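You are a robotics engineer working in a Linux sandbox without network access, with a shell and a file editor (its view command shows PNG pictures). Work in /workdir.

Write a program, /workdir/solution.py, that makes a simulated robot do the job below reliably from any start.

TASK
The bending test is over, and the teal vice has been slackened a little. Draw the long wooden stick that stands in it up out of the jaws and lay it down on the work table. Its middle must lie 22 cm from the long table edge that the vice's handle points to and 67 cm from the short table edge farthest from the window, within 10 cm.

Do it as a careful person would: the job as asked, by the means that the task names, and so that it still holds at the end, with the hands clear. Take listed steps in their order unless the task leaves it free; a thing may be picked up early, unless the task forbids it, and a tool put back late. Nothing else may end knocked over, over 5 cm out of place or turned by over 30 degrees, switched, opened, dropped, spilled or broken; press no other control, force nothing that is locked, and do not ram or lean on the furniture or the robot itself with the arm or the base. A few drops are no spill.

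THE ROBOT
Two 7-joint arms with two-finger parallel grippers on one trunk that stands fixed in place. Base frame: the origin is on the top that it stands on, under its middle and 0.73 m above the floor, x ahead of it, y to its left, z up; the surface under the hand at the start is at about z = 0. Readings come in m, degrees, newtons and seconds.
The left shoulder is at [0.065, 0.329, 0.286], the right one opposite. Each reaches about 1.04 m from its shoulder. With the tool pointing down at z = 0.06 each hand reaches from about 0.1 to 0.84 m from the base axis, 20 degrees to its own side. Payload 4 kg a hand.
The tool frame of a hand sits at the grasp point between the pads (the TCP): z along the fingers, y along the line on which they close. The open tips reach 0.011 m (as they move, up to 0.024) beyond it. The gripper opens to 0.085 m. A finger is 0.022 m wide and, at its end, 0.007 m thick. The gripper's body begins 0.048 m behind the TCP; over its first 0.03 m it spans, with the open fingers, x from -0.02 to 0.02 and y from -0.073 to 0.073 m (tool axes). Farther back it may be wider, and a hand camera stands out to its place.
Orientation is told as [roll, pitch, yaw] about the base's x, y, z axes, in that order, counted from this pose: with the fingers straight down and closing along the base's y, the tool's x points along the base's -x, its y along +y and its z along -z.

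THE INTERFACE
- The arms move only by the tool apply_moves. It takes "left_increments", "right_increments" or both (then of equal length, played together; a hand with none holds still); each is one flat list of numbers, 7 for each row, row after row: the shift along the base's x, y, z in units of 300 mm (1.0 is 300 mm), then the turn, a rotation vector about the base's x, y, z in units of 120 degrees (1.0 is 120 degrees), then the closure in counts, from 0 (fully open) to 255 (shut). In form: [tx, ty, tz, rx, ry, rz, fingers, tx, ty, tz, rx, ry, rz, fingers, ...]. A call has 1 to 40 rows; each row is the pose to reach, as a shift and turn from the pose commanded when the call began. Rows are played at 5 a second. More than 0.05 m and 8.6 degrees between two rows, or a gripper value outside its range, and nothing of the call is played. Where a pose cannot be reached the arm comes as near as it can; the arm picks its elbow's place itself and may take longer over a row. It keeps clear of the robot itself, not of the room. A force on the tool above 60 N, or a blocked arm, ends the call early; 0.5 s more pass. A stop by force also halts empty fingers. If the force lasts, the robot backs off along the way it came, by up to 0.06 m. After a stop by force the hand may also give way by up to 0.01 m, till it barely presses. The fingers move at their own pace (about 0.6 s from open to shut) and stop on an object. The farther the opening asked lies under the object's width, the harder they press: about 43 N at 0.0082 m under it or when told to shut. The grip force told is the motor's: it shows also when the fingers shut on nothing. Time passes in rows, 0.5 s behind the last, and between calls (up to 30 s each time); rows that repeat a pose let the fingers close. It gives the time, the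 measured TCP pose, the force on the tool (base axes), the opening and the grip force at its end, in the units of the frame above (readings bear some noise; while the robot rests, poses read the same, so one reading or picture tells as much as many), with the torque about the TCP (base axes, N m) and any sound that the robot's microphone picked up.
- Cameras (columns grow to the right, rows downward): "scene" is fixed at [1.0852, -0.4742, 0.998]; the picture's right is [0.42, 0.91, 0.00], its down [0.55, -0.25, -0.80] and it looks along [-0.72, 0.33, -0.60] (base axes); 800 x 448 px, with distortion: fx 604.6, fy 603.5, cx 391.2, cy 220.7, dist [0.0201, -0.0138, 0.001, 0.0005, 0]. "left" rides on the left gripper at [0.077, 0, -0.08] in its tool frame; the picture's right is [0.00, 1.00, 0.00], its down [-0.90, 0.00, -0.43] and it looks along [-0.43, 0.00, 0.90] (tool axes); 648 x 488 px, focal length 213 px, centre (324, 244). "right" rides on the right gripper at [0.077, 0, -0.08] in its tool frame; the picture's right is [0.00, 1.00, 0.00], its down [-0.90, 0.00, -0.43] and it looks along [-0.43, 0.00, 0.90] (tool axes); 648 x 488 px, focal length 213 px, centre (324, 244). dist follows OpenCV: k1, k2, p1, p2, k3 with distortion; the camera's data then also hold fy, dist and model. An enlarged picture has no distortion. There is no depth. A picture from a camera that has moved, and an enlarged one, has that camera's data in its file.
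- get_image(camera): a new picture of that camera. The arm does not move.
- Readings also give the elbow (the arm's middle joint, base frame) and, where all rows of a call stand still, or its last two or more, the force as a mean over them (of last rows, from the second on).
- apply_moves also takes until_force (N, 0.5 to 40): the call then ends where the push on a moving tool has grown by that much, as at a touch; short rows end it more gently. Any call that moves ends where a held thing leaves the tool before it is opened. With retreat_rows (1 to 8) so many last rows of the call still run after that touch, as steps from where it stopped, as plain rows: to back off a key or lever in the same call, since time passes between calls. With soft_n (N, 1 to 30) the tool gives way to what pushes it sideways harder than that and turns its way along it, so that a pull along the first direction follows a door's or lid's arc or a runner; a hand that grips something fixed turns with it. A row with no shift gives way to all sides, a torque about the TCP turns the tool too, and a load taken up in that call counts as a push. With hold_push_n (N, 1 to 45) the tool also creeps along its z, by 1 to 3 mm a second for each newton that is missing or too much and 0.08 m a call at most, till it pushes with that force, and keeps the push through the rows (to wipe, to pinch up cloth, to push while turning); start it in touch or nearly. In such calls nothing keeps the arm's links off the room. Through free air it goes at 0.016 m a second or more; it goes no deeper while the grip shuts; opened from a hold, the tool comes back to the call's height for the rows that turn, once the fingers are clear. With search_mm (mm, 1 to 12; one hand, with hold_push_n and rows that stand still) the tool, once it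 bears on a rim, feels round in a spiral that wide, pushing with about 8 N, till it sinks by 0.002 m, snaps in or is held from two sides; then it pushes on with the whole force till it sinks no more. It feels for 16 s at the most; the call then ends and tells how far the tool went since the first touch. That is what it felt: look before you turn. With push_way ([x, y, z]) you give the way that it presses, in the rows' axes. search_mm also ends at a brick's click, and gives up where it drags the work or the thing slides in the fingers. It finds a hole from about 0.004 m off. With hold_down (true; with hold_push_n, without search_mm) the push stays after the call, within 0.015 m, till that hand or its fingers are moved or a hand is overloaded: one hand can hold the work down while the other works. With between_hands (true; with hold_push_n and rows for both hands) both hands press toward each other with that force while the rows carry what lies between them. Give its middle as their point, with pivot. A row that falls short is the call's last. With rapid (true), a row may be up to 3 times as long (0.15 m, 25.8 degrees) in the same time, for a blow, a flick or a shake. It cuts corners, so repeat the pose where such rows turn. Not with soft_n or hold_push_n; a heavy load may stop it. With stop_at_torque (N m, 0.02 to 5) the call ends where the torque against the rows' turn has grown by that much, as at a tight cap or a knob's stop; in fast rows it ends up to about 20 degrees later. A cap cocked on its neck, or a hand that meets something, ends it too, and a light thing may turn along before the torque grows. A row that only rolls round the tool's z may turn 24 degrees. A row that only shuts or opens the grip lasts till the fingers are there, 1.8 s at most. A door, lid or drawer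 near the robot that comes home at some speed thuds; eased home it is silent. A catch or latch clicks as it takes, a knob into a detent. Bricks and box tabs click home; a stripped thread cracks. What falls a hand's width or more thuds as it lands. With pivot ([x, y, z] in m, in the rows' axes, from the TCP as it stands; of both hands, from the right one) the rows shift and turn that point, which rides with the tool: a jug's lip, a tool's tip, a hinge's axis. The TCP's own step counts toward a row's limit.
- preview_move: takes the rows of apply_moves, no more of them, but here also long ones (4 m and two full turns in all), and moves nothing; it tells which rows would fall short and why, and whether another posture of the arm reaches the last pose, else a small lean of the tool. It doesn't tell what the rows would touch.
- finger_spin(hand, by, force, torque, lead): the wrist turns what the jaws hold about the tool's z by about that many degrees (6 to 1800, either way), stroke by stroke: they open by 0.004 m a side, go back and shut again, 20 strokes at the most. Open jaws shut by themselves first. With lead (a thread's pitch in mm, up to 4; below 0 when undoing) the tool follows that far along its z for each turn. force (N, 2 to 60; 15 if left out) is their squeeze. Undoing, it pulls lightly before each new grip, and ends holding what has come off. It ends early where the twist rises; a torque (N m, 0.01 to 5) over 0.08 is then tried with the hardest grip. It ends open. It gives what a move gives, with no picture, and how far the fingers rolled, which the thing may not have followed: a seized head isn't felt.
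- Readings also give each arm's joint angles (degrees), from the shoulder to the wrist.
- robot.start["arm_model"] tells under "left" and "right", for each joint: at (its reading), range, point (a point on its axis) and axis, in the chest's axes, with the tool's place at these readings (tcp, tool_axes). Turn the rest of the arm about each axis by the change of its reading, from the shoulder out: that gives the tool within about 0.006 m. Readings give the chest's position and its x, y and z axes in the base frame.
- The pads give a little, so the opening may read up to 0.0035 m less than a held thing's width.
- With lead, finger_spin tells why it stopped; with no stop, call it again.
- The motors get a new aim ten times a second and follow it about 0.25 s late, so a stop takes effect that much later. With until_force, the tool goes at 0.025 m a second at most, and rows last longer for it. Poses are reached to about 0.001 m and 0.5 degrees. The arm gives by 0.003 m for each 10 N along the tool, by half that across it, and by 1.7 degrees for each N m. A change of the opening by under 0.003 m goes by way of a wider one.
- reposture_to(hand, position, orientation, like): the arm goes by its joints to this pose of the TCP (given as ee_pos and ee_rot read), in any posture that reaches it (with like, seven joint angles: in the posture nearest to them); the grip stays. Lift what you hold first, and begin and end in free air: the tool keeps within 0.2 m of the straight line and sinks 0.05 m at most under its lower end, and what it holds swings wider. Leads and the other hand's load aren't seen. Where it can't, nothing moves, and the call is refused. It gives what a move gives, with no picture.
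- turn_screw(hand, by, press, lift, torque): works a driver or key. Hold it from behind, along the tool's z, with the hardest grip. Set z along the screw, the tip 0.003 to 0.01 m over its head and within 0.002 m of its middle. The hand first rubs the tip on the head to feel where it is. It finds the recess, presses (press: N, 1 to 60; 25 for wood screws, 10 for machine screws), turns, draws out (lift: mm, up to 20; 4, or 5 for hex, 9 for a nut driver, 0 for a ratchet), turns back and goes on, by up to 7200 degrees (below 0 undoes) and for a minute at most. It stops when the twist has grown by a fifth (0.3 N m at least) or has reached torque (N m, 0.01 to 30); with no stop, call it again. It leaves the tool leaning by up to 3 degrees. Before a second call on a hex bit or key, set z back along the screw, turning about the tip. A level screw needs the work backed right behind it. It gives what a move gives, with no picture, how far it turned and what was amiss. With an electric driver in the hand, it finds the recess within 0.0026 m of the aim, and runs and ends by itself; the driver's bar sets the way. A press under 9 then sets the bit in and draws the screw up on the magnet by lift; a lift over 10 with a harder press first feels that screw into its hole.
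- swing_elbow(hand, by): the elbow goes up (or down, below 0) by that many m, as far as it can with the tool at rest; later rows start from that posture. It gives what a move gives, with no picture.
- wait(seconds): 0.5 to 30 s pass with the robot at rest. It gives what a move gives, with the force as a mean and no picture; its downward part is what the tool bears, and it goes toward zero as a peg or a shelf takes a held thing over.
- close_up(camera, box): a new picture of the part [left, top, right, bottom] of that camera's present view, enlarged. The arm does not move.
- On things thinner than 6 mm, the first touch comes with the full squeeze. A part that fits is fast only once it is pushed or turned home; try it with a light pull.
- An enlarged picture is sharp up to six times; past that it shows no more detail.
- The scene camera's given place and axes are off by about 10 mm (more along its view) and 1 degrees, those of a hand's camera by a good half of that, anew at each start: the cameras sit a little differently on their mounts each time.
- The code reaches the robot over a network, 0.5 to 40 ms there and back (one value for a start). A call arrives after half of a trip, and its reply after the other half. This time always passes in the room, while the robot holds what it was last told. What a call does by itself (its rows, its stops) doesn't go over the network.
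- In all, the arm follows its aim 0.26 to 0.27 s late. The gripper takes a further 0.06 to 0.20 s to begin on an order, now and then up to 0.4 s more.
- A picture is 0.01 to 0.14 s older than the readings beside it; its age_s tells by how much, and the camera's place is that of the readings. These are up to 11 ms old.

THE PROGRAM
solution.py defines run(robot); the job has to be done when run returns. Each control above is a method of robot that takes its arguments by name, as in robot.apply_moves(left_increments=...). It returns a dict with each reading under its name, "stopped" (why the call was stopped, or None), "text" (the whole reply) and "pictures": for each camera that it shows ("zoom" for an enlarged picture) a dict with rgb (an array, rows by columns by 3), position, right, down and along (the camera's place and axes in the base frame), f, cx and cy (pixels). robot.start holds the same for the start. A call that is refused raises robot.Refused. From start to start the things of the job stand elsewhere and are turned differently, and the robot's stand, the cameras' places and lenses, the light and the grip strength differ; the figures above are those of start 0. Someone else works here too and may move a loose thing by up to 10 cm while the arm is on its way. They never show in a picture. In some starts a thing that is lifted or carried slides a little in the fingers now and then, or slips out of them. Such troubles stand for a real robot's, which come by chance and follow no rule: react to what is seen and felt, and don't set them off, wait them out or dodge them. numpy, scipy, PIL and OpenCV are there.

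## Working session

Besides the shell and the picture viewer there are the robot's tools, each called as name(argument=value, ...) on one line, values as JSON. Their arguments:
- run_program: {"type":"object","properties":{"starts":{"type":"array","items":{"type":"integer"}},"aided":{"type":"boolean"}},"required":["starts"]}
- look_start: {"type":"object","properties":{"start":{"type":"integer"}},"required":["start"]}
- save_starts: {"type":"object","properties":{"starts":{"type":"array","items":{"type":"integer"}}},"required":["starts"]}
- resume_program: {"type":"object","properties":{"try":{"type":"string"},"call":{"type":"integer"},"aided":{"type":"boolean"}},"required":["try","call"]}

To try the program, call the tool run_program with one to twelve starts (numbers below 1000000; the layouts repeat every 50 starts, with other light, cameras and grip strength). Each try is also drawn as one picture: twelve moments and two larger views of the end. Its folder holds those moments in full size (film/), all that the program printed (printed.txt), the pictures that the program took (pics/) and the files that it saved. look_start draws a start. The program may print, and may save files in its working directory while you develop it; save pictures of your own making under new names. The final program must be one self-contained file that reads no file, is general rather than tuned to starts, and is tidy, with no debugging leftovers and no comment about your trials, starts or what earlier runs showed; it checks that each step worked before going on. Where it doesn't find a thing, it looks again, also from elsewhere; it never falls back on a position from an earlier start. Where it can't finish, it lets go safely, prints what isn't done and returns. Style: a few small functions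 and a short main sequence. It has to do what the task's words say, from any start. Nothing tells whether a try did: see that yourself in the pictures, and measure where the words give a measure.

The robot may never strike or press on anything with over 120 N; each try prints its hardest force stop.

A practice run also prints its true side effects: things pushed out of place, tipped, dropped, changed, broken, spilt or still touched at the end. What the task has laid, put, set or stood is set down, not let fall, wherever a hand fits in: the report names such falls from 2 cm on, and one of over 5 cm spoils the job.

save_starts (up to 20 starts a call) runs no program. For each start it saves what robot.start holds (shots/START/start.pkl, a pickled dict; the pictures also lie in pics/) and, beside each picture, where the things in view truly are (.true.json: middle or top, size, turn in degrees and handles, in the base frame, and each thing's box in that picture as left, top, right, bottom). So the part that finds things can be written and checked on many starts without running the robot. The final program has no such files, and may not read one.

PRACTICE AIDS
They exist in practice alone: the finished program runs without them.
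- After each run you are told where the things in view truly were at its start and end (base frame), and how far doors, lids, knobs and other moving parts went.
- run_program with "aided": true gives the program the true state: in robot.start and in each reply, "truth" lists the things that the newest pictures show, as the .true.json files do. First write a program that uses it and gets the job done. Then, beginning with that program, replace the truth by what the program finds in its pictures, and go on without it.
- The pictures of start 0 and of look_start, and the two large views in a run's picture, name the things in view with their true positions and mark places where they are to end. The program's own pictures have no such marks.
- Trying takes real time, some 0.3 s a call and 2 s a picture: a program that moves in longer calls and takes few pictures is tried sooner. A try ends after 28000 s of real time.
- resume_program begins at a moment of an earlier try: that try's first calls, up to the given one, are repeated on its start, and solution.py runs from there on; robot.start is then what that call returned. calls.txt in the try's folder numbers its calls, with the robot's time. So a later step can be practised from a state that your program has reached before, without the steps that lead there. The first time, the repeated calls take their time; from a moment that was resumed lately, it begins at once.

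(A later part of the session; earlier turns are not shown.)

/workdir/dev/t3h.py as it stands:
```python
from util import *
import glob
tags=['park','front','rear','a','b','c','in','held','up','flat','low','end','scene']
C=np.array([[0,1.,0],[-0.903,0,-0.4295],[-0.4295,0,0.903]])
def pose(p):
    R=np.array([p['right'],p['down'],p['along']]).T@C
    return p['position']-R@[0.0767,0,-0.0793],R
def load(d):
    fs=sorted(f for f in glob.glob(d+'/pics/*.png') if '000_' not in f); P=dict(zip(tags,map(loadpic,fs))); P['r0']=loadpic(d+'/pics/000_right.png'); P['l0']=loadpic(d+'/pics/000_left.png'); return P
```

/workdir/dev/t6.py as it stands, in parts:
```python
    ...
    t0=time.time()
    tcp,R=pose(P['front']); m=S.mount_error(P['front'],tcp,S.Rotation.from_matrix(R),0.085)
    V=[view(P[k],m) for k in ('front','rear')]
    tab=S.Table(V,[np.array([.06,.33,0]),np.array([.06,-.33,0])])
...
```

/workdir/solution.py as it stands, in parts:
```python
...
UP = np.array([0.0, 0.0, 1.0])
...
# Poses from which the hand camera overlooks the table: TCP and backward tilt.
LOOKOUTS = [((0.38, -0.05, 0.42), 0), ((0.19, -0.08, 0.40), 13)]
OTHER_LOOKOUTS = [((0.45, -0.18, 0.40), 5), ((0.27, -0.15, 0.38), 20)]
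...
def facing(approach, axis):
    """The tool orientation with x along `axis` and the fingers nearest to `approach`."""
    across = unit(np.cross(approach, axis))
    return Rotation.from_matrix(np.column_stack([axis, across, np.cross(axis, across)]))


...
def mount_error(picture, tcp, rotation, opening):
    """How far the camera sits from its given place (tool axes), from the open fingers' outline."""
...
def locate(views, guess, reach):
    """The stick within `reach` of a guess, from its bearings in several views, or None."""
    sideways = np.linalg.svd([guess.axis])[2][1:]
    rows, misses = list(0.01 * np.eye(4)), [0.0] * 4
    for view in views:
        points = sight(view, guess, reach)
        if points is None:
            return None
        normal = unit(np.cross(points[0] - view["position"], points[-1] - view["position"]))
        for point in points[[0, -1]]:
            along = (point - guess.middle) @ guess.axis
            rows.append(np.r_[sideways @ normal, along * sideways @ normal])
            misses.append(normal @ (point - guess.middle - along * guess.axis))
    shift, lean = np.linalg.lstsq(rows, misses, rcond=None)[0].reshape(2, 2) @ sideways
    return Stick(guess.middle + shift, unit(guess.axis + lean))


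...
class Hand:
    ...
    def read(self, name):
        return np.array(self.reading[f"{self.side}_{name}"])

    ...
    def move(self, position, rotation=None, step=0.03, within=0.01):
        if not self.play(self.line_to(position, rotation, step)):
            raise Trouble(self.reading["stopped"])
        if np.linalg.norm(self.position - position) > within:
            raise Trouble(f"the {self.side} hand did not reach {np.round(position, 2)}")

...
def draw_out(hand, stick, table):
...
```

View /workdir/pics/m.png

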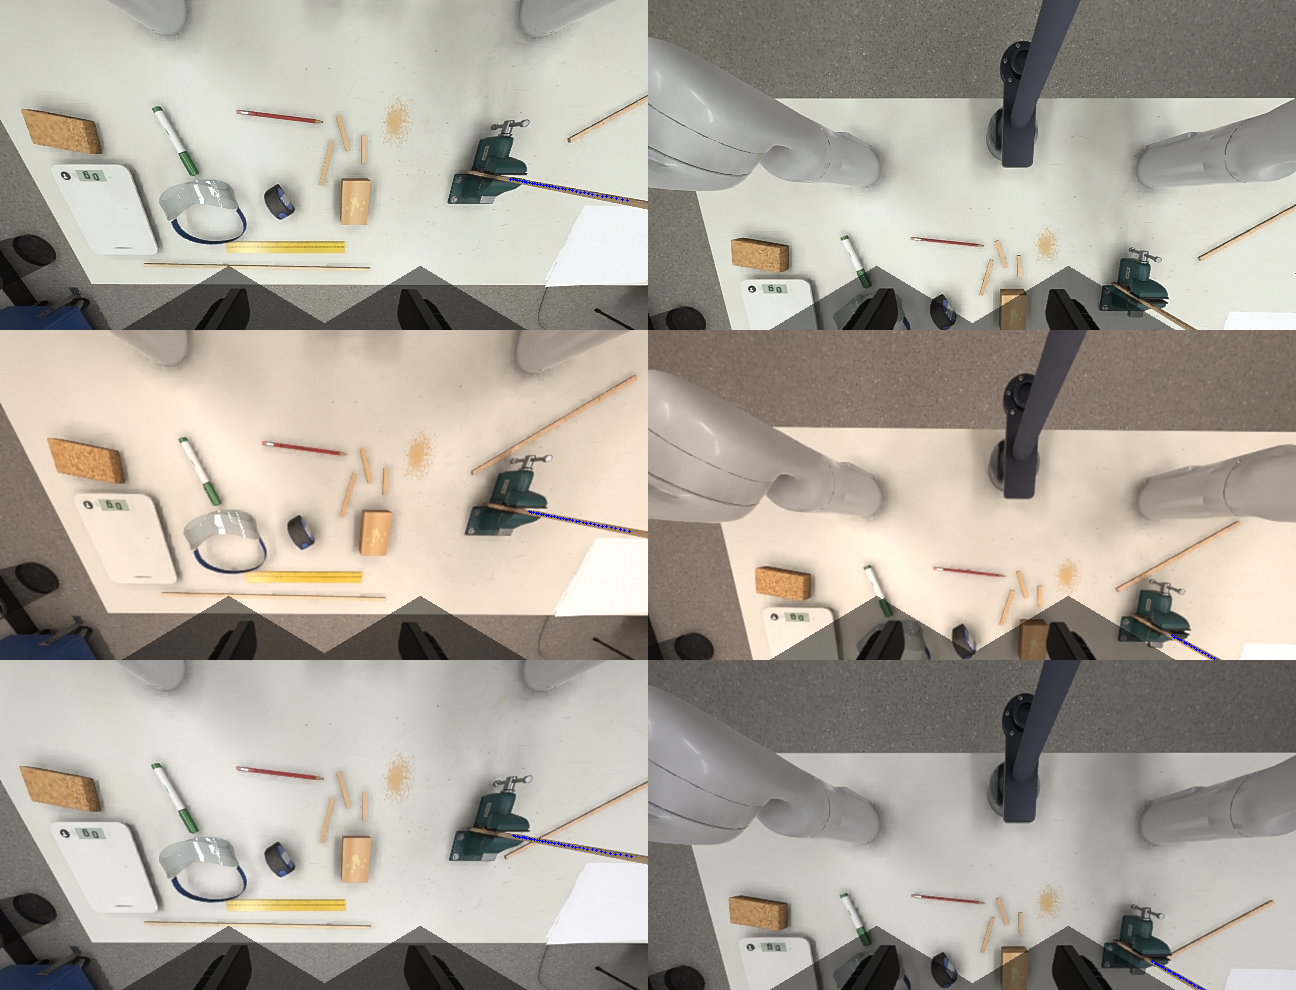

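```bash
cd /workdir; python3 - <<'E'
s=open('solution.py').read()
s=s.replace("LOOKOUTS = [((0.38, -0.05, 0.42), 0), ((0.19, -0.08, 0.40), 13)]","LOOKOUTS = [((0.46, -0.02, 0.42), 0), ((0.31, -0.04, 0.42), 0), ((0.19, -0.08, 0.40), 13)]")
s=s.replace("""        if points is None:
            return None
        normal""","""        if points is None:
            continue
        normal""")
s=s.replace("""    shift, lean = np.linalg""","""    if len(rows) < 8:
        return None
    shift, lean = np.linalg""")
open('solution.py','w').write(s)
s=open('dev/t6.py').read()
s=s.replace("for k in ('front','rear')","for k in ('r0','front','rear')").replace("pose(P['front']); m=S.mount_error(P['front']","pose(P['rear']); m=S.mount_error(P['rear']")
open('dev/t6.py','w').write(s)
E
cd dev; python3 t6.py
```

```text
_start1 goal [ 5. -5.] far [-1.  8.] [0.01  0.037] near [-2. -3.] [0.003 0.022] both [-3.  0.] place [ 0.14  -0.044] 0.0 [ 0.14  -0.044] 0.0 lying [ 0.143 -0.044] None 7.0
start13 goal [12. -1.] far [0. 1.] [-0.011  0.   ] near [-3. -3.] [0.012 0.034] both [ 0. -2.] place [ 0.148 -0.04 ] 0.0 [ 0.148 -0.04 ] 0.0 lying [ 0.147 -0.04 ] None 5.9
start17 goal [ 9. -5.] far [ 1. -6.] [-0.003 -0.004] near [-5. -5.] [0.023 0.037] both [ 0. -5.] place [0.148 0.005] 0.02 [0.148 0.005] 0.02 lying [0.148 0.004] None 6.3
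start18 goal [ 5. -1.] far [-3. -2.] [ 0.005 -0.017] near [-3. -3.] [0.009 0.023] both [-3.  0.] place [ 0.14 -0.04] 0.0 [ 0.14 -0.04] 0.0 lying [ 0.141 -0.043] None 6.1
_start2 goal [11. -1.] far [-4. -1.] [-0.008 -0.012] near [1. 3.] [-0.012 -0.005] both [-2.  1.] place [ 0.132 -0.061] 0.0 [ 0.128 -0.071] -0.03 lying [ 0.144 -0.041] None 6.2
_start3 goal [  8. -12.] far [-1. -1.] [-0.001 -0.001] near [-4. -1.] [0.01  0.014] both [-2. -1.] place [ 0.148 -0.001] 0.01 [ 0.148 -0.001] 0.01 lying [0.143 0.003] None 5.8
_start4 goal [ 1. -1.] far [-2.  0.] [ 0.011 -0.001] near [-3. -2.] [0.011 0.012] both [-3. -1.] place [0.148 0.009] 0.0 [0.148 0.009] 0.0 lying [0.14  0.007] None 5.5
_start5 goal [ 8. -1.] far [ 0. -2.] [0. 0.] near [-3.  0.] [0.009 0.011] both [-1. -1.] place [ 0.144 -0.04 ] 0.01 [ 0.144 -0.04 ] 0.01 lying [ 0.143 -0.039] None 6.7
_start6 goal [ 9. -1.] far [-2.  1.] [ 0.    -0.001] near [-4. -4.] [0.014 0.028] both [-2.  0.] place [ 0.144 -0.04 ] 0.0 [ 0.148 -0.04 ] 0.03 lying [ 0.146 -0.041] None 6.0
_start7 goal [9. 2.] far [-4.  9.] [-0.006  0.038] near [0. 3.] [-0.003  0.004] both [-2.  4.] place [ 0.144 -0.037] -0.01 [ 0.148 -0.037] 0.03 lying [ 0.145 -0.045] None 5.9
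_start8 goal [3. 4.] far [-3. -1.] [ 0.011 -0.002] near [1. 5.] [-0.011 -0.024] both [-2.  3.] place [ 0.136 -0.055] 0.0 [ 0.136 -0.055] 0.0 lying [ 0.14  -0.038] None 6.2
_start9 goal [ 13. -10.] far [ 3. 24.] [-0.011  0.002] near [-3. -2.] [-0.003  0.027] both [-1.  4.] place [ 0.148 -0.049] -0.01 [ 0.148 -0.049] -0.01 lying [ 0.149 -0.047] None 5.6
```

View /workdir/pics/m.png

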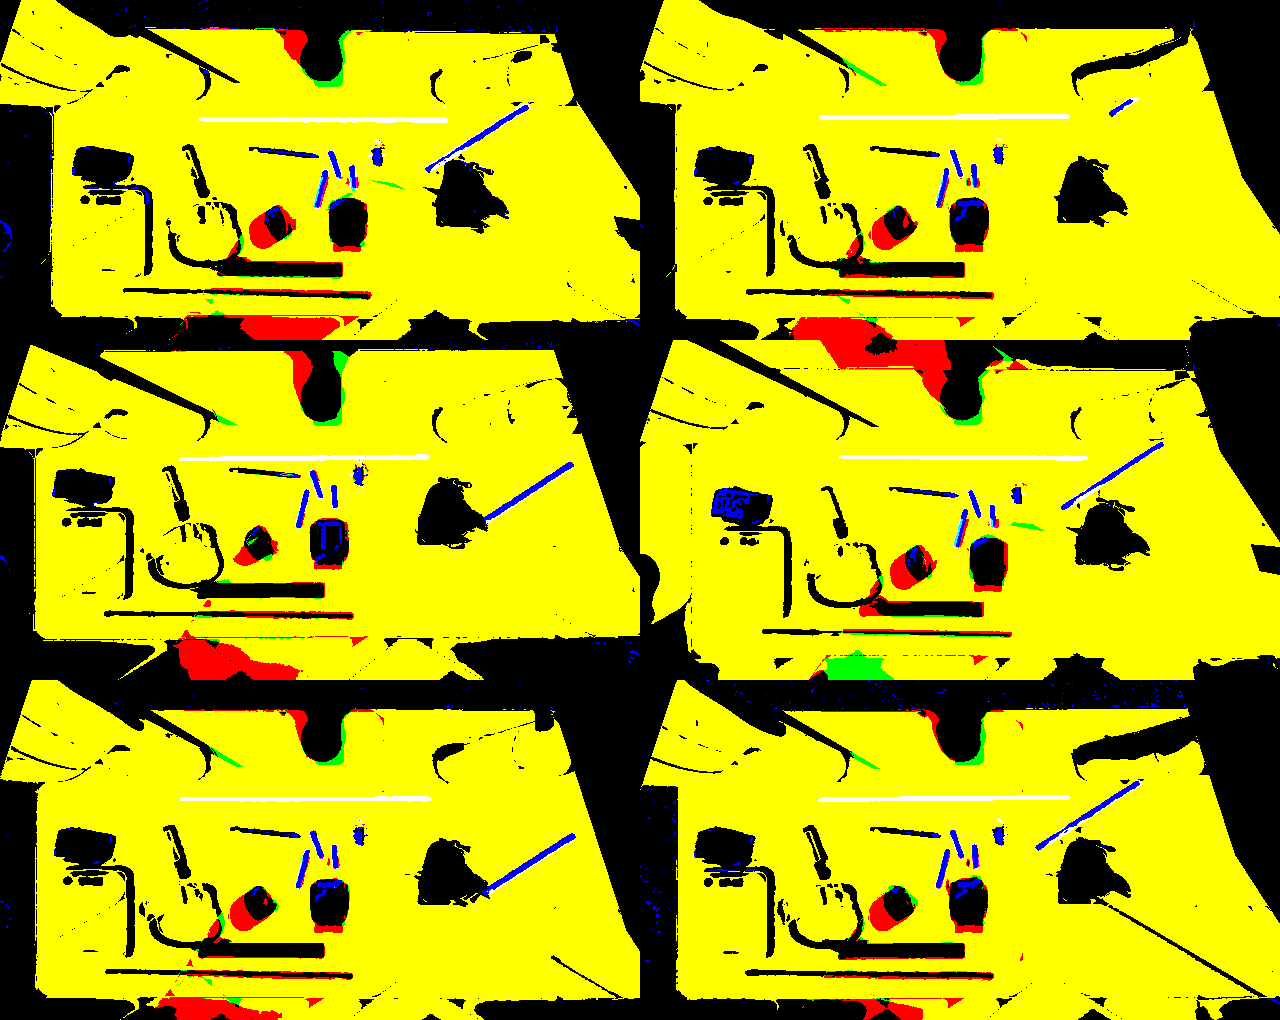

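```bash
cd /workdir && cat solution.py && ls dev runs | head -80
```

```text
"""Draw the long stick out of the vice and lay it on the work table.

The right hand takes the stick at its middle from the side, so that a quarter
turn brings it level with the fingers pointing down. The robot stands at the
long table edge that the vice's handle points to, with the window to its left.
"""
from collections import namedtuple

import cv2
import numpy as np
from scipy import ndimage
from scipy.spatial.transform import Rotation

FROM_LONG_EDGE, FROM_SHORT_EDGE = 0.22, 0.67
NEAR_ENOUGH = 0.085             # the 0.10 m allowed, less the error of measuring
LENGTH = 0.615                  # of the long stick
GRIP_DEPTH = 0.011              # how far beyond the TCP the stick is held
TIP_OPEN, TIP_SHUT = 0.011, 0.024
OPEN, AJAR, SHUT = 0, 160, 255
UP = np.array([0.0, 0.0, 1.0])
DOWN = Rotation.from_matrix(np.diag([-1.0, 1.0, -1.0]))

# Poses from which the hand camera overlooks the table: TCP and backward tilt.
LOOKOUTS = [((0.46, -0.02, 0.42), 0), ((0.31, -0.04, 0.42), 0), ((0.19, -0.08, 0.40), 13)]
OTHER_LOOKOUTS = [((0.45, -0.18, 0.40), 5), ((0.27, -0.15, 0.38), 20)]

# Maps of the table top are kept on this grid.
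CELL = 0.0025
GRID = np.stack(np.meshgrid(np.arange(-0.35, 0.85, CELL), np.arange(-1.0, 1.0, CELL), [0.0],
                            indexing="ij"), -1)[:, :, 0]

Stick = namedtuple("Stick", "middle axis")


class Trouble(Exception):
    """A step did not work."""


def unit(vector):
    return np.asarray(vector, float) / np.linalg.norm(vector)


def about(axis, degrees):
    return Rotation.from_euler(axis, degrees, degrees=True)


def facing(approach, axis):
    """The tool orientation with x along `axis` and the fingers nearest to `approach`."""
    across = unit(np.cross(approach, axis))
    return Rotation.from_matrix(np.column_stack([axis, across, np.cross(axis, across)]))


# ---------------------------------------------------------------- pictures

def sample(picture, image, points):
    """The values of `image` where the picture shows these points; NaN outside it."""
    rays = points - picture["position"]
    depth = np.maximum(rays @ picture["along"], 1e-3)
    u, v = ((picture[centre] + picture["f"] * (rays @ picture[axis]) / depth).astype("f4")
            for centre, axis in (("cx", "right"), ("cy", "down")))
    return cv2.remap(image.astype("f4"), u, v, cv2.INTER_LINEAR, borderValue=(np.nan,) * 4)


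def on_map(values, points):
    """The values of a table map at these points."""
    cells = np.moveaxis((points - GRID[0, 0])[..., :2] / CELL, -1, 0)
    return ndimage.map_coordinates(values, cells, order=0)


def colours(picture, opening):
    """Log colours, with the bright table as zero and NaN where the fingers are."""
    rgb = cv2.GaussianBlur(picture["rgb"].astype("f4"), (0, 0), 0.6) + 8
    grey = rgb.mean(2)
    colour = np.log(rgb / np.median(rgb[grey >= np.percentile(grey, 80)], axis=0))
    v, u = np.indices(grey.shape)
    x, y = (u - picture["cx"]) / picture["f"], (v - picture["cy"]) / picture["f"]
    colour[y > 0.1 + 0.6 * abs(abs(x) - 5.3 * opening)] = np.nan
    return colour


def woodness(colour):
    red, green, blue = np.moveaxis(colour, -1, 0)
    return np.clip(np.minimum(red - blue, 3 * (green - blue)), 0, 0.5) * (red > green)


def mount_error(picture, tcp, rotation, opening):
    """How far the camera sits from its given place (tool axes), from the open fingers' outline."""
    y, tip, gap = opening / 2, TIP_OPEN, 0.0007
    edges = [((0.011, y + 0.001, tip), (0.011, y + 0.006, tip), (0, 0, gap)),
             ((0.009, y, tip), (-0.007, y, tip), (0, -gap, 0)),
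             ((-0.011, y, tip - 0.005), (-0.011, y, tip - 0.03), (0, -gap, 0))]
    rim = np.vstack([np.linspace(a, b, 6) for a, b, _ in edges])
    outward = np.repeat([out for _, _, out in edges], 6, axis=0)
    rim, outward = (np.vstack([side, side * [1, -1, 1]]) for side in (rim, outward))
    light = np.log(picture["rgb"].mean(2) + 40)
    error = np.zeros(3)
    for step in (0.0015, 0.0004):
        shifts = error + step * np.mgrid[-12:13, -12:13, -12:13].reshape(3, -1).T
        outer, inner = (sample(picture, light, tcp + (rim + out - shifts[:, None]) @ rotation.as_matrix().T)
                        for out in (outward, -outward))
        contrast = np.clip(outer - inner, -0.5, 0.5).mean(1)
        error = shifts[contrast.argmax()]
    return error if contrast.max() > 0.2 else np.zeros(3)


# ---------------------------------------------------------------- the table

def find_edge(views, headings, distances):
    """The strongest drop from bright top to dark floor, as (outward normal, distance)."""
    edges = []
    for heading in np.radians(headings):
        out = np.array([np.cos(heading), np.sin(heading), 0])
        points = distances[:, None, None] * out + np.arange(-1, 1, 0.01)[:, None] * np.cross(UP, out)
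        light = np.hstack([sample(view, view["colour"][..., 1], points) for view in views])
        drop = np.minimum(light[:-2], light[1:-1] + 0.15) - light[2:]
        length = 0.01 * np.nansum(np.clip(drop / 0.3, -1, 1) * (light[:-2] > -0.45), axis=1)
        edges.append((length.max(), out, distances[1 + length.argmax()]))
    length, out, distance = max(edges, key=lambda edge: edge[0])
    if length < 0.3:
        raise Trouble("a table edge was not found")
    return out, distance


def thin_wood(view):
    """Map of the narrow wooden things that a view shows."""
    wood = np.nan_to_num(woodness(sample(view, view["colour"], GRID)))
    return cv2.morphologyEx(wood, cv2.MORPH_TOPHAT, np.ones((9, 9))) > 0.05


class Table:
    """The goal and what lies around it."""

    def __init__(self, views, arm_bases):
        rear, to_rear = find_edge(views, np.arange(160, 200, 0.5), np.arange(0, 0.4, 0.004))
        self.ahead, self.left = -rear, np.cross(rear, UP)
        heading = np.degrees(np.arctan2(-self.left[1], -self.left[0]))
        end, to_end = find_edge(views, heading + np.arange(-2, 2.5, 0.5), np.arange(0.35, 1.1, 0.004))
        self.goal = np.linalg.solve([rear, end, UP], [to_rear - FROM_LONG_EDGE, to_end - FROM_SHORT_EDGE, 0])
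        self.arm_bases = arm_bases
        self.free = np.zeros(GRID.shape[:2], bool)
        self.other_wood = np.zeros(GRID.shape[:2], bool)

    def update(self, view, stick):
        """Note where the view shows bare table, passing over what the long stick hides."""
        colour = sample(view, view["colour"], GRID)
        normal = np.cross(GRID - view["position"], stick.axis)
        hidden = abs(normal @ (stick.middle - view["position"])) < 0.013 * np.linalg.norm(normal, axis=2)
        seen = np.isfinite(colour).all(2) & ~hidden
        coded = np.clip(200 + 100 * np.nan_to_num(colour, nan=-0.1), 0, 255).astype("u1")
        around = cv2.medianBlur(coded, 21).astype(float)
        plain = abs(cv2.blur(coded, (2, 2)) - around).max(2) < 13
        bare = plain & (around.min(2) > 145) & (np.ptp(around, axis=2) < 20)
        self.free[seen] = bare[seen]

    def clearance(self):
        """Map of the distance to the nearest thing, edge or arm base."""
        room = ndimage.distance_transform_edt(self.free) * CELL
        for base in self.arm_bases:
            room = np.minimum(room, np.linalg.norm(GRID - base, axis=2) - 0.05)
        return room

    def hand_fits(self, points):
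        """Whether a hand that points down at these points stays off the robot's post and arm bases."""
        return (np.linalg.norm(points[..., :2], axis=-1) > 0.145) & np.all(
            [np.linalg.norm((points - base)[..., :2], axis=-1) > 0.2 for base in self.arm_bases], axis=0)

    def free_place(self, held_at):
        """The clear place nearest to the goal for a stick held this far from its middle."""
        room = self.clearance()
        middles = self.goal + np.mgrid[-0.1:0.1:0.004, -0.25:0.25:0.01, 0:1].reshape(3, -1).T
        miss = np.linalg.norm(middles - self.goal, axis=1)
        places = []
        for turn in np.arange(-12, 13, 2):
            axis = about("z", turn).apply(self.left)
            hand = middles + held_at * axis
            line = middles[:, None] + np.linspace(-0.01 - LENGTH / 2, LENGTH / 2 + 0.01, 80)[:, None] * axis
            gap = np.minimum(on_map(room, line).min(1), on_map(room, hand) - 0.01)
            cost = (miss + 10 * np.maximum(miss - 0.075, 0) + 3 * np.maximum(0.025 - gap, 0)
                    + 0.001 * abs(turn) + 10 * ~self.hand_fits(hand) + (gap < 0.006))
            places.append((cost.min(), Stick(middles[cost.argmin()], axis)))
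        return min(places, key=lambda place: place[0])[1]


# ---------------------------------------------------------------- the stick

def find_vice(view):
    """The middle of the largest teal patch."""
    red, green, blue = np.moveaxis(sample(view, view["colour"], GRID + 0.03 * UP), -1, 0)
    teal = ndimage.binary_opening((green - red > 0.2) & (blue - red > 0.15) & (abs(green - blue) < 0.2),
                                  iterations=2)
    labels, _ = ndimage.label(ndimage.binary_dilation(teal, iterations=6))
    sizes = np.bincount(labels[teal], minlength=1)
    if sizes.max() * CELL ** 2 < 0.002:
        raise Trouble("the vice was not found")
    return GRID[teal & (labels == sizes.argmax())].mean(0)


def sight(view, guess, reach):
    """Points along the guess, moved sideways to where the view shows the stick, or None."""
    along = np.linspace(-0.22, 0.22, 89)
    line = guess.middle + along[:, None] * guess.axis
    across = unit(np.cross(guess.axis, guess.middle - view["position"]))
    offsets = np.arange(-reach - 0.014, reach + 0.014, 0.0005)
    wood = woodness(view["colour"])
    best, found = 0.08, None
    for slope in np.linspace(-4 * reach, 4 * reach, 61):
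        sheared = line + slope * along[:, None] * across
        strip = sample(view, wood, sheared[:, None] + offsets[:, None] * across)
        strip = ndimage.gaussian_filter1d(strip, 5, axis=1, truncate=2.5)
        ridge = strip[:, 28:-28] - np.maximum(strip[:, :-56], strip[:, 56:])
        seen = np.isfinite(ridge)
        score = np.nansum(np.minimum(ridge, 0.3), axis=0) / np.maximum(seen.sum(0), 25)
        k = score.argmax()
        if score[k] > best:
            best, found = score[k], sheared[seen[:, k]] + offsets[28 + k] * across
    return found


def locate(views, guess, reach):
    """The stick within `reach` of a guess, from its bearings in several views, or None."""
    sideways = np.linalg.svd([guess.axis])[2][1:]
    rows, misses = list(0.01 * np.eye(4)), [0.0] * 4
    for view in views:
        points = sight(view, guess, reach)
        if points is None:
            continue
        normal = unit(np.cross(points[0] - view["position"], points[-1] - view["position"]))
        for point in points[[0, -1]]:
            along = (point - guess.middle) @ guess.axis
            rows.append(np.r_[sideways @ normal, along * sideways @ normal])
            misses.append(normal @ (point - guess.middle - along * guess.axis))
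    if len(rows) < 8:
        return None
    shift, lean = np.linalg.lstsq(rows, misses, rcond=None)[0].reshape(2, 2) @ sideways
    return Stick(guess.middle + shift, unit(guess.axis + lean))


def find_standing(views):
    """The stick upright in the vice, or None."""
    vice = np.mean([find_vice(view) for view in views], axis=0)
    stick = locate(views, Stick(vice + LENGTH / 2 * UP, UP), 0.08)
    if stick is None or np.linalg.norm(stick.middle - LENGTH / 2 * stick.axis - vice) > 0.09:
        return None
    return stick


def find_lying(views, table):
    """The long stick on the table, as the longest line of thin wood that is new there, or None."""
    best, found = 0.55, None
    for view in views:
        points = GRID[thin_wood(view) & ~table.other_wood]
        if len(points) < 100:
            continue
        lines = []
        for heading in np.radians(np.arange(0, 180, 0.5)):
            axis = np.array([np.cos(heading), np.sin(heading), 0])
            lanes = np.round((points @ np.cross(UP, axis) + 2) / 0.005).astype(int)
            votes = np.convolve(np.bincount(lanes), [1, 2, 1], "same")
            lines.append((votes.max(), axis, points[abs(lanes - votes.argmax()) <= 1]))
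        _, axis, inside = max(lines, key=lambda line: line[0])
        centre = inside.mean(0)
        steps = np.arange(-1, 1, 0.005)
        present = np.histogram((inside - centre) @ axis, steps)[0] > 0
        cover = ndimage.uniform_filter1d(present.astype(float), round(LENGTH / 0.005))
        if cover.max() > best:
            shift = steps[:-1][cover > cover.max() - 0.01].mean()
            best, found = cover.max(), Stick(centre + shift * axis + 0.004 * UP, axis)
    return found


# ---------------------------------------------------------------- the hands

class Hand:
    """One arm, moved along straight lines between tool poses."""

    def __init__(self, robot, side):
        self.robot, self.side, self.reading = robot, side, robot.start
        self.base = np.array(robot.start["arm_model"][side]["point"][0]) * [1, 1, 0]
        self.closure, self.mount = OPEN, None

    def read(self, name):
        return np.array(self.reading[f"{self.side}_{name}"])

    @property
    def position(self):
        return self.read("ee_pos")

    @property
    def rotation(self):
        return about("xyz", self.read("ee_rot")) * DOWN

    @property
    def holding(self):
        return self.closure == SHUT and 0.002 < self.read("opening") < 0.014

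    def play(self, poses, **options):
        """Pass through the poses and settle on the last; true if no call was stopped."""
        for first in range(0, len(poses), 38):
            part = poses[first:first + 38]
            rows = [[*(position - self.position) / 0.3,
                     *(rotation * self.rotation.inv()).as_rotvec(degrees=True) / 120, self.closure]
                    for position, rotation in part + 2 * part[-1:]]
            self.reading = self.robot.apply_moves(
                **{f"{self.side}_increments": np.ravel(rows).tolist()}, **options)
            print('  ', self.side, *[self.read(k).tolist() for k in ('ee_pos', 'force', 'torque', 'opening', 'joint angles')], self.reading['time'], [l for l in self.reading['text'].split('\n') if not l.startswith(('left_', 'right_', 'time', 'chest')) and 'joints allow' not in l])  # DEV
            if self.reading["stopped"]:
                return False
        return True

    def line_to(self, position, rotation=None, step=0.03):
        shift = position - self.position
        turn = np.zeros(3) if rotation is None else (rotation * self.rotation.inv()).as_rotvec()
        count = 1 + int(max(np.linalg.norm(shift) / step, np.degrees(np.linalg.norm(turn)) / 6))
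        return [(self.position + part * shift, Rotation.from_rotvec(part * turn) * self.rotation)
                for part in np.arange(1, count + 1) / count]

    def move(self, position, rotation=None, step=0.03, within=0.01):
        if not self.play(self.line_to(position, rotation, step)):
            raise Trouble(self.reading["stopped"])
        if np.linalg.norm(self.position - position) > within:
            raise Trouble(f"the {self.side} hand did not reach {np.round(position, 2)}")

    def feel(self, position):
        """Move gently toward a position; true if something was touched on the way."""
        return not self.play(self.line_to(position, step=0.005), until_force=4)

    def fingers(self, closure):
        self.closure = closure
        self.play(4 * [(self.position, self.rotation)])

    def look(self):
        self.reading = self.robot.get_image(camera=self.side)
        view = dict(self.reading["pictures"][self.side])
        if self.mount is None:
            self.mount = mount_error(view, self.position, self.rotation, self.read("opening"))
            print('mount', self.mount)  # DEV
        view["position"] = view["position"] + self.rotation.apply(self.mount)
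        view["colour"] = colours(view, self.read("opening"))
        return view


# ---------------------------------------------------------------- the steps

def survey(hand, lookouts):
    views = []
    for position, tilt in lookouts:
        hand.move(np.array(position), about("y", tilt) * DOWN, within=0.05)
        views.append(hand.look())
    return views


def search(hand, find, what):
    """Look from the usual places and, if that shows nothing, from others."""
    for lookouts in (LOOKOUTS, OTHER_LOOKOUTS):
        views = survey(hand, lookouts)
        found = find(views)
        if found is not None:
            return found
    raise Trouble(f"{what} was not found")


def stand_aside(hand, stick):
    """Step the left hand back from the stick, then swing it outward about its own base."""
    position = hand.position + 0.04 * unit((hand.position - stick.middle) * [1, 1, 0])
    position[2] = min(position[2], 0.44)
    hand.move(position, within=0.03)
    arm, rotation = hand.position - hand.base, hand.rotation
    swing = 65 - np.degrees(np.arctan2(arm[1], arm[0]))
    hand.play([(hand.base + turn.apply(arm), turn * rotation) for turn in about("z", np.linspace(0, swing, 25))])
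    if np.linalg.norm((hand.position - stick.middle)[:2]) < 0.2:
        raise Trouble("the left hand did not get out of the way")


def draw_out(hand, stick, table):
    rotation = facing(table.left, stick.axis)
    hand.move(hand.position, facing(-UP, table.left))
    views = []
    for aside in (0.08, -0.06):
        hand.move(stick.middle + rotation.apply([0.05, aside, -0.08]), rotation, within=0.03)
        views.append(hand.look())
    stick = locate(views, stick, 0.025)
    if stick is None:
        raise Trouble("the stick was not seen from near by")
    print('near', stick)  # DEV
    rotation = facing(table.left, stick.axis)
    hand.move(stick.middle - rotation.apply([0, 0, 0.06]), rotation)
    hand.move(stick.middle - rotation.apply([0, 0, GRIP_DEPTH]), rotation, step=0.012)
    hand.fingers(SHUT)
    if not hand.holding:
        raise Trouble("the fingers missed the stick")
    hand.move(hand.position + 0.14 * stick.axis, step=0.015)


def lay_down(hand, table, held_at):
    place = table.free_place(held_at)
    rotation = facing(-UP, place.axis)
    hand.move(place.middle + held_at * place.axis + 0.11 * table.ahead + 0.25 * UP, rotation)
    table.update(hand.look(), Stick(hand.position - GRIP_DEPTH * UP, place.axis))
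    place = table.free_place(held_at)
    print('place', place)  # DEV
    spot = place.middle + held_at * place.axis
    hand.move(spot + 0.12 * UP, facing(-UP, place.axis))
    hand.move(spot + 0.045 * UP, step=0.02)
    if not (hand.feel(spot + 0.015 * UP) and hand.holding):
        raise Trouble("the stick was not set down")
    hand.fingers(AJAR)
    hand.move(spot + 0.15 * UP)
    hand.closure = OPEN


def run(robot):
    left, right = Hand(robot, "left"), Hand(robot, "right")
    views = survey(right, LOOKOUTS)
    table = Table(views, [left.base, right.base])
    stick = find_standing(views)
    print(table.goal, table.left, stick)
    table.other_wood = np.any([ndimage.binary_dilation(thin_wood(view), iterations=5) for view in views], axis=0)
    for view in views:
        table.update(view, stick)
    stand_aside(left, stick)
    draw_out(right, stick, table)
    lay_down(right, table, 0.0)
    views = survey(right, LOOKOUTS[::-1])
    stick = find_lying(views, table)
    print(stick, np.linalg.norm(stick.middle - table.goal), find_standing(views))
dev:
aided_v2.py
mont.py
t1.py
t2.py
t3.py
t3h.py
t4.py
t5.py
t6.py
t7.py
util.py
vis.py

runs:
002_start1
003_start0
004_start1
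004_start13
004_start17
004_start18
004_start2
004_start3
004_start4
004_start5
004_start6
004_start7
004_start8
004_start9
```

```bash
cd /workdir && cat dev/util.py dev/t3h.py dev/t6.py dev/mont.py summ.py
```

```text
import numpy as np, cv2, pickle, json
from PIL import Image
def project(cam,P):
    d=np.asarray(P,float)-cam['position']
    z=d@np.asarray(cam['along']); x=d@np.asarray(cam['right'])/z; y=d@np.asarray(cam['down'])/z
    if 'dist' in cam:
        k1,k2,p1,p2,k3=cam['dist']; r2=x*x+y*y; k=1+k1*r2+k2*r2*r2+k3*r2**3
        x,y=x*k+2*p1*x*y+p2*(r2+2*x*x), y*k+p1*(r2+2*y*y)+2*p2*x*y
    return np.stack([cam['f']*x+cam['cx'],cam.get('fy',cam['f'])*y+cam['cy']],-1),z
def ortho(cam,x0=-0.3,x1=0.8,y0=-0.9,y1=0.8,res=0.002,z=0,grid=True):
    X,Y=np.meshgrid(np.arange(x0,x1,res),np.arange(y0,y1,res),indexing='ij')
    uv,d=project(cam,np.stack([X,Y,np.full_like(X,z)],-1)); uv[d<=0]=-1
    im=cv2.remap(cam['rgb'],uv[...,0].astype('f4'),uv[...,1].astype('f4'),cv2.INTER_LINEAR)
    if grid:
        for x in np.arange(np.ceil(x0*10)/10,x1,0.1):
            r=int(round((x-x0)/res)); im[r:r+1,::3]=(255,0,255); cv2.putText(im,'%.1f'%x,(0,r),0,0.4,(255,255,0))
        for y in np.arange(np.ceil(y0*10)/10,y1,0.1):
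            c=int(round((y-y0)/res)); im[::3,c:c+1]=(255,0,255); cv2.putText(im,'%.1f'%y,(c,10),0,0.4,(255,255,0))
    return im
def start(i): return pickle.load(open(f'/workdir/shots/{i}/start.pkl','rb'))
def loadpic(p):
    c=json.load(open(p.replace('.png','.json'))); c={k:(np.array(v) if isinstance(v,list) else v) for k,v in c.items()}
    c['rgb']=np.array(Image.open(p).convert('RGB')); return c
def save(im,n): Image.fromarray(im).save('/workdir/pics/'+n)
from util import *
import glob
tags=['park','front','rear','a','b','c','in','held','up','flat','low','end','scene']
C=np.array([[0,1.,0],[-0.903,0,-0.4295],[-0.4295,0,0.903]])
def pose(p):
    R=np.array([p['right'],p['down'],p['along']]).T@C
    return p['position']-R@[0.0767,0,-0.0793],R
def load(d):
    fs=sorted(f for f in glob.glob(d+'/pics/*.png') if '000_' not in f); P=dict(zip(tags,map(loadpic,fs))); P['r0']=loadpic(d+'/pics/000_right.png'); P['l0']=loadpic(d+'/pics/000_left.png'); return P
import sys; sys.path.insert(0,'..')
from t3h import *
import solution as S, re, time
np.set_printoptions(precision=3,suppress=True)
def view(p,m,op=0.085):
    p=dict(p); p['position']=p['position']+pose(p)[1]@m; p['colour']=S.colours(p,op); return p
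ims=[]
for d in sorted(glob.glob('../runs/004_*')):
    P=load(d); T=np.array(eval(re.search(r'pic park.*?\]\), (\[.*?\])',open(d+'/log.txt').read()).group(1)))
    t0=time.time()
    tcp,R=pose(P['rear']); m=S.mount_error(P['rear'],tcp,S.Rotation.from_matrix(R),0.085)
    V=[view(P[k],m) for k in ('r0','front','rear')]
    tab=S.Table(V,[np.array([.06,.33,0]),np.array([.06,-.33,0])])
    st=S.find_standing(V)
    near=S.locate([view(P[k],m) for k in 'ab'],st,0.025)
    both=S.locate(V+[view(P[k],m) for k in 'ab'],st,0.025)
    tab.other_wood=np.any([S.ndimage.binary_dilation(S.thin_wood(v),iterations=5) for v in V],axis=0)
    for v in V: tab.update(v,st)
    f1=tab.free.copy(); pl=tab.free_place(0)
    tcp,R=pose(P['flat']); tab.update(view(P['flat'],m,0.006),S.Stick(tcp-0.012*S.UP,R[:,0])); pl2=tab.free_place(0)
    e=view(P['end'],m); ly=S.find_lying([e],tab)
    print(d[-7:],'goal',(tab.goal-(T+[-.2,-.312,-.308]))[:2]*1000//1,'far',(st.middle-T)[:2]*1000//1,st.axis[:2],'near',(near.middle-T)[:2]*1000//1,near.axis[:2],'both',(both.middle-T)[:2]*1000//1,'place',pl.middle[:2],pl.axis[0].round(2),pl2.middle[:2],pl2.axis[0].round(2),'lying',ly and ly.middle[:2], S.find_standing([e,e]) and 1,round(time.time()-t0,1))
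    ims.append(np.dstack([f1*255,tab.free*255,S.thin_wood(e)*255]).astype('u1')[80:420,80:720])
save(np.vstack([np.hstack(ims[i:i+2]) for i in (2,4,8)]),'m.png')
import sys,glob
from PIL import Image
def mont(files,out,cols=3,scale=1.0):
    ims=[Image.open(f).convert('RGB') for f in files]
    w=max(i.width for i in ims); h=max(i.height for i in ims)
    m=Image.new('RGB',(w*cols,h*((len(ims)+cols-1)//cols)))
    for k,i in enumerate(ims): m.paste(i,((k%cols)*w,(k//cols)*h))
    m.resize((int(m.width*scale),int(m.height*scale)),Image.LANCZOS).save('/workdir/pics/'+out)
if __name__=='__main__': mont(sys.argv[4:],sys.argv[1],int(sys.argv[2]),float(sys.argv[3]))
import json,pickle,sys,glob,numpy as np
for i in map(int,sys.argv[1:]):
    s=pickle.load(open(f'shots/{i}/start.pkl','rb'))
    th=[]
    for c in ('scene','left','right'):
        th+=json.load(open(f'shots/{i}/pics/000_{c}.true.json'))['things']
    seen={}
    for t in th:
        seen[(t['name'],tuple(t.get('centre',t.get('top'))))]=t
    print('==',i,'L',s['left_ee_pos'],s['left_ee_rot'],'R',s['right_ee_pos'],s['right_ee_rot'],'cam',s['pictures']['scene']['position'],s['pictures']['scene']['f'], 'sh',s['arm_model']['left']['point'][0],s['arm_model']['right']['point'][0])
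    st=sorted([t for t in seen.values() if t['name'].startswith('long')],key=lambda t:t['centre'][2])
    print('  stick',len(st),st[0]['centre'],st[-1]['centre'],[(t['size'],t['yaw'],t['tilt']) for t in st if 'size' in t])
    for t in seen.values():
        if not t['name'].startswith('long'): print('  ',t['name'],t.get('centre',t.get('top')),t.get('size'),t.get('yaw'),t.get('axis'),t.get('now'))
```

View /workdir/start0/pics/000_scene.png

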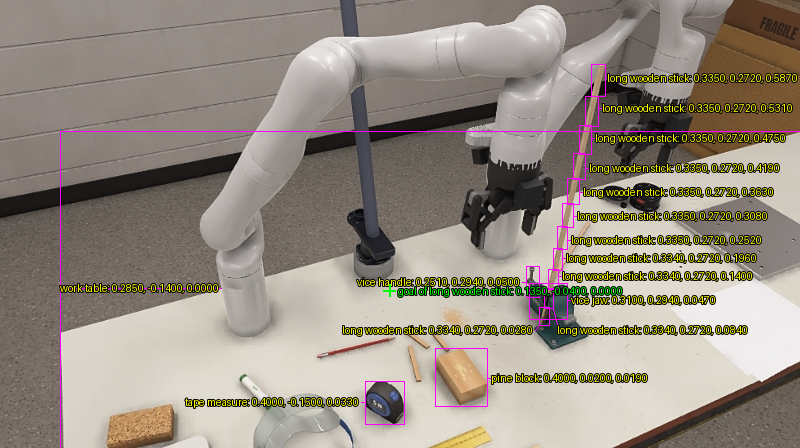

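```bash
cd /workdir && python3 - <<'E'
s=open('solution.py').read()
s=s.replace("""def draw_out(hand, stick, table):
    rotation = facing(table.left, stick.axis)
    hand.move(hand.position, facing(-UP, table.left))
    views = []
""","""def draw_out(hand, stick, table, views):
    rotation = facing(table.left, stick.axis)
    hand.move(hand.position, facing(-UP, table.left))
    views = list(views)
""").replace("locate(views, stick, 0.025)","locate(views, stick, 0.035)").replace("draw_out(right, stick, table)\n","draw_out(right, stick, table, views)\n")
open('solution.py','w').write(s)
E
```

```text
(no output)
```

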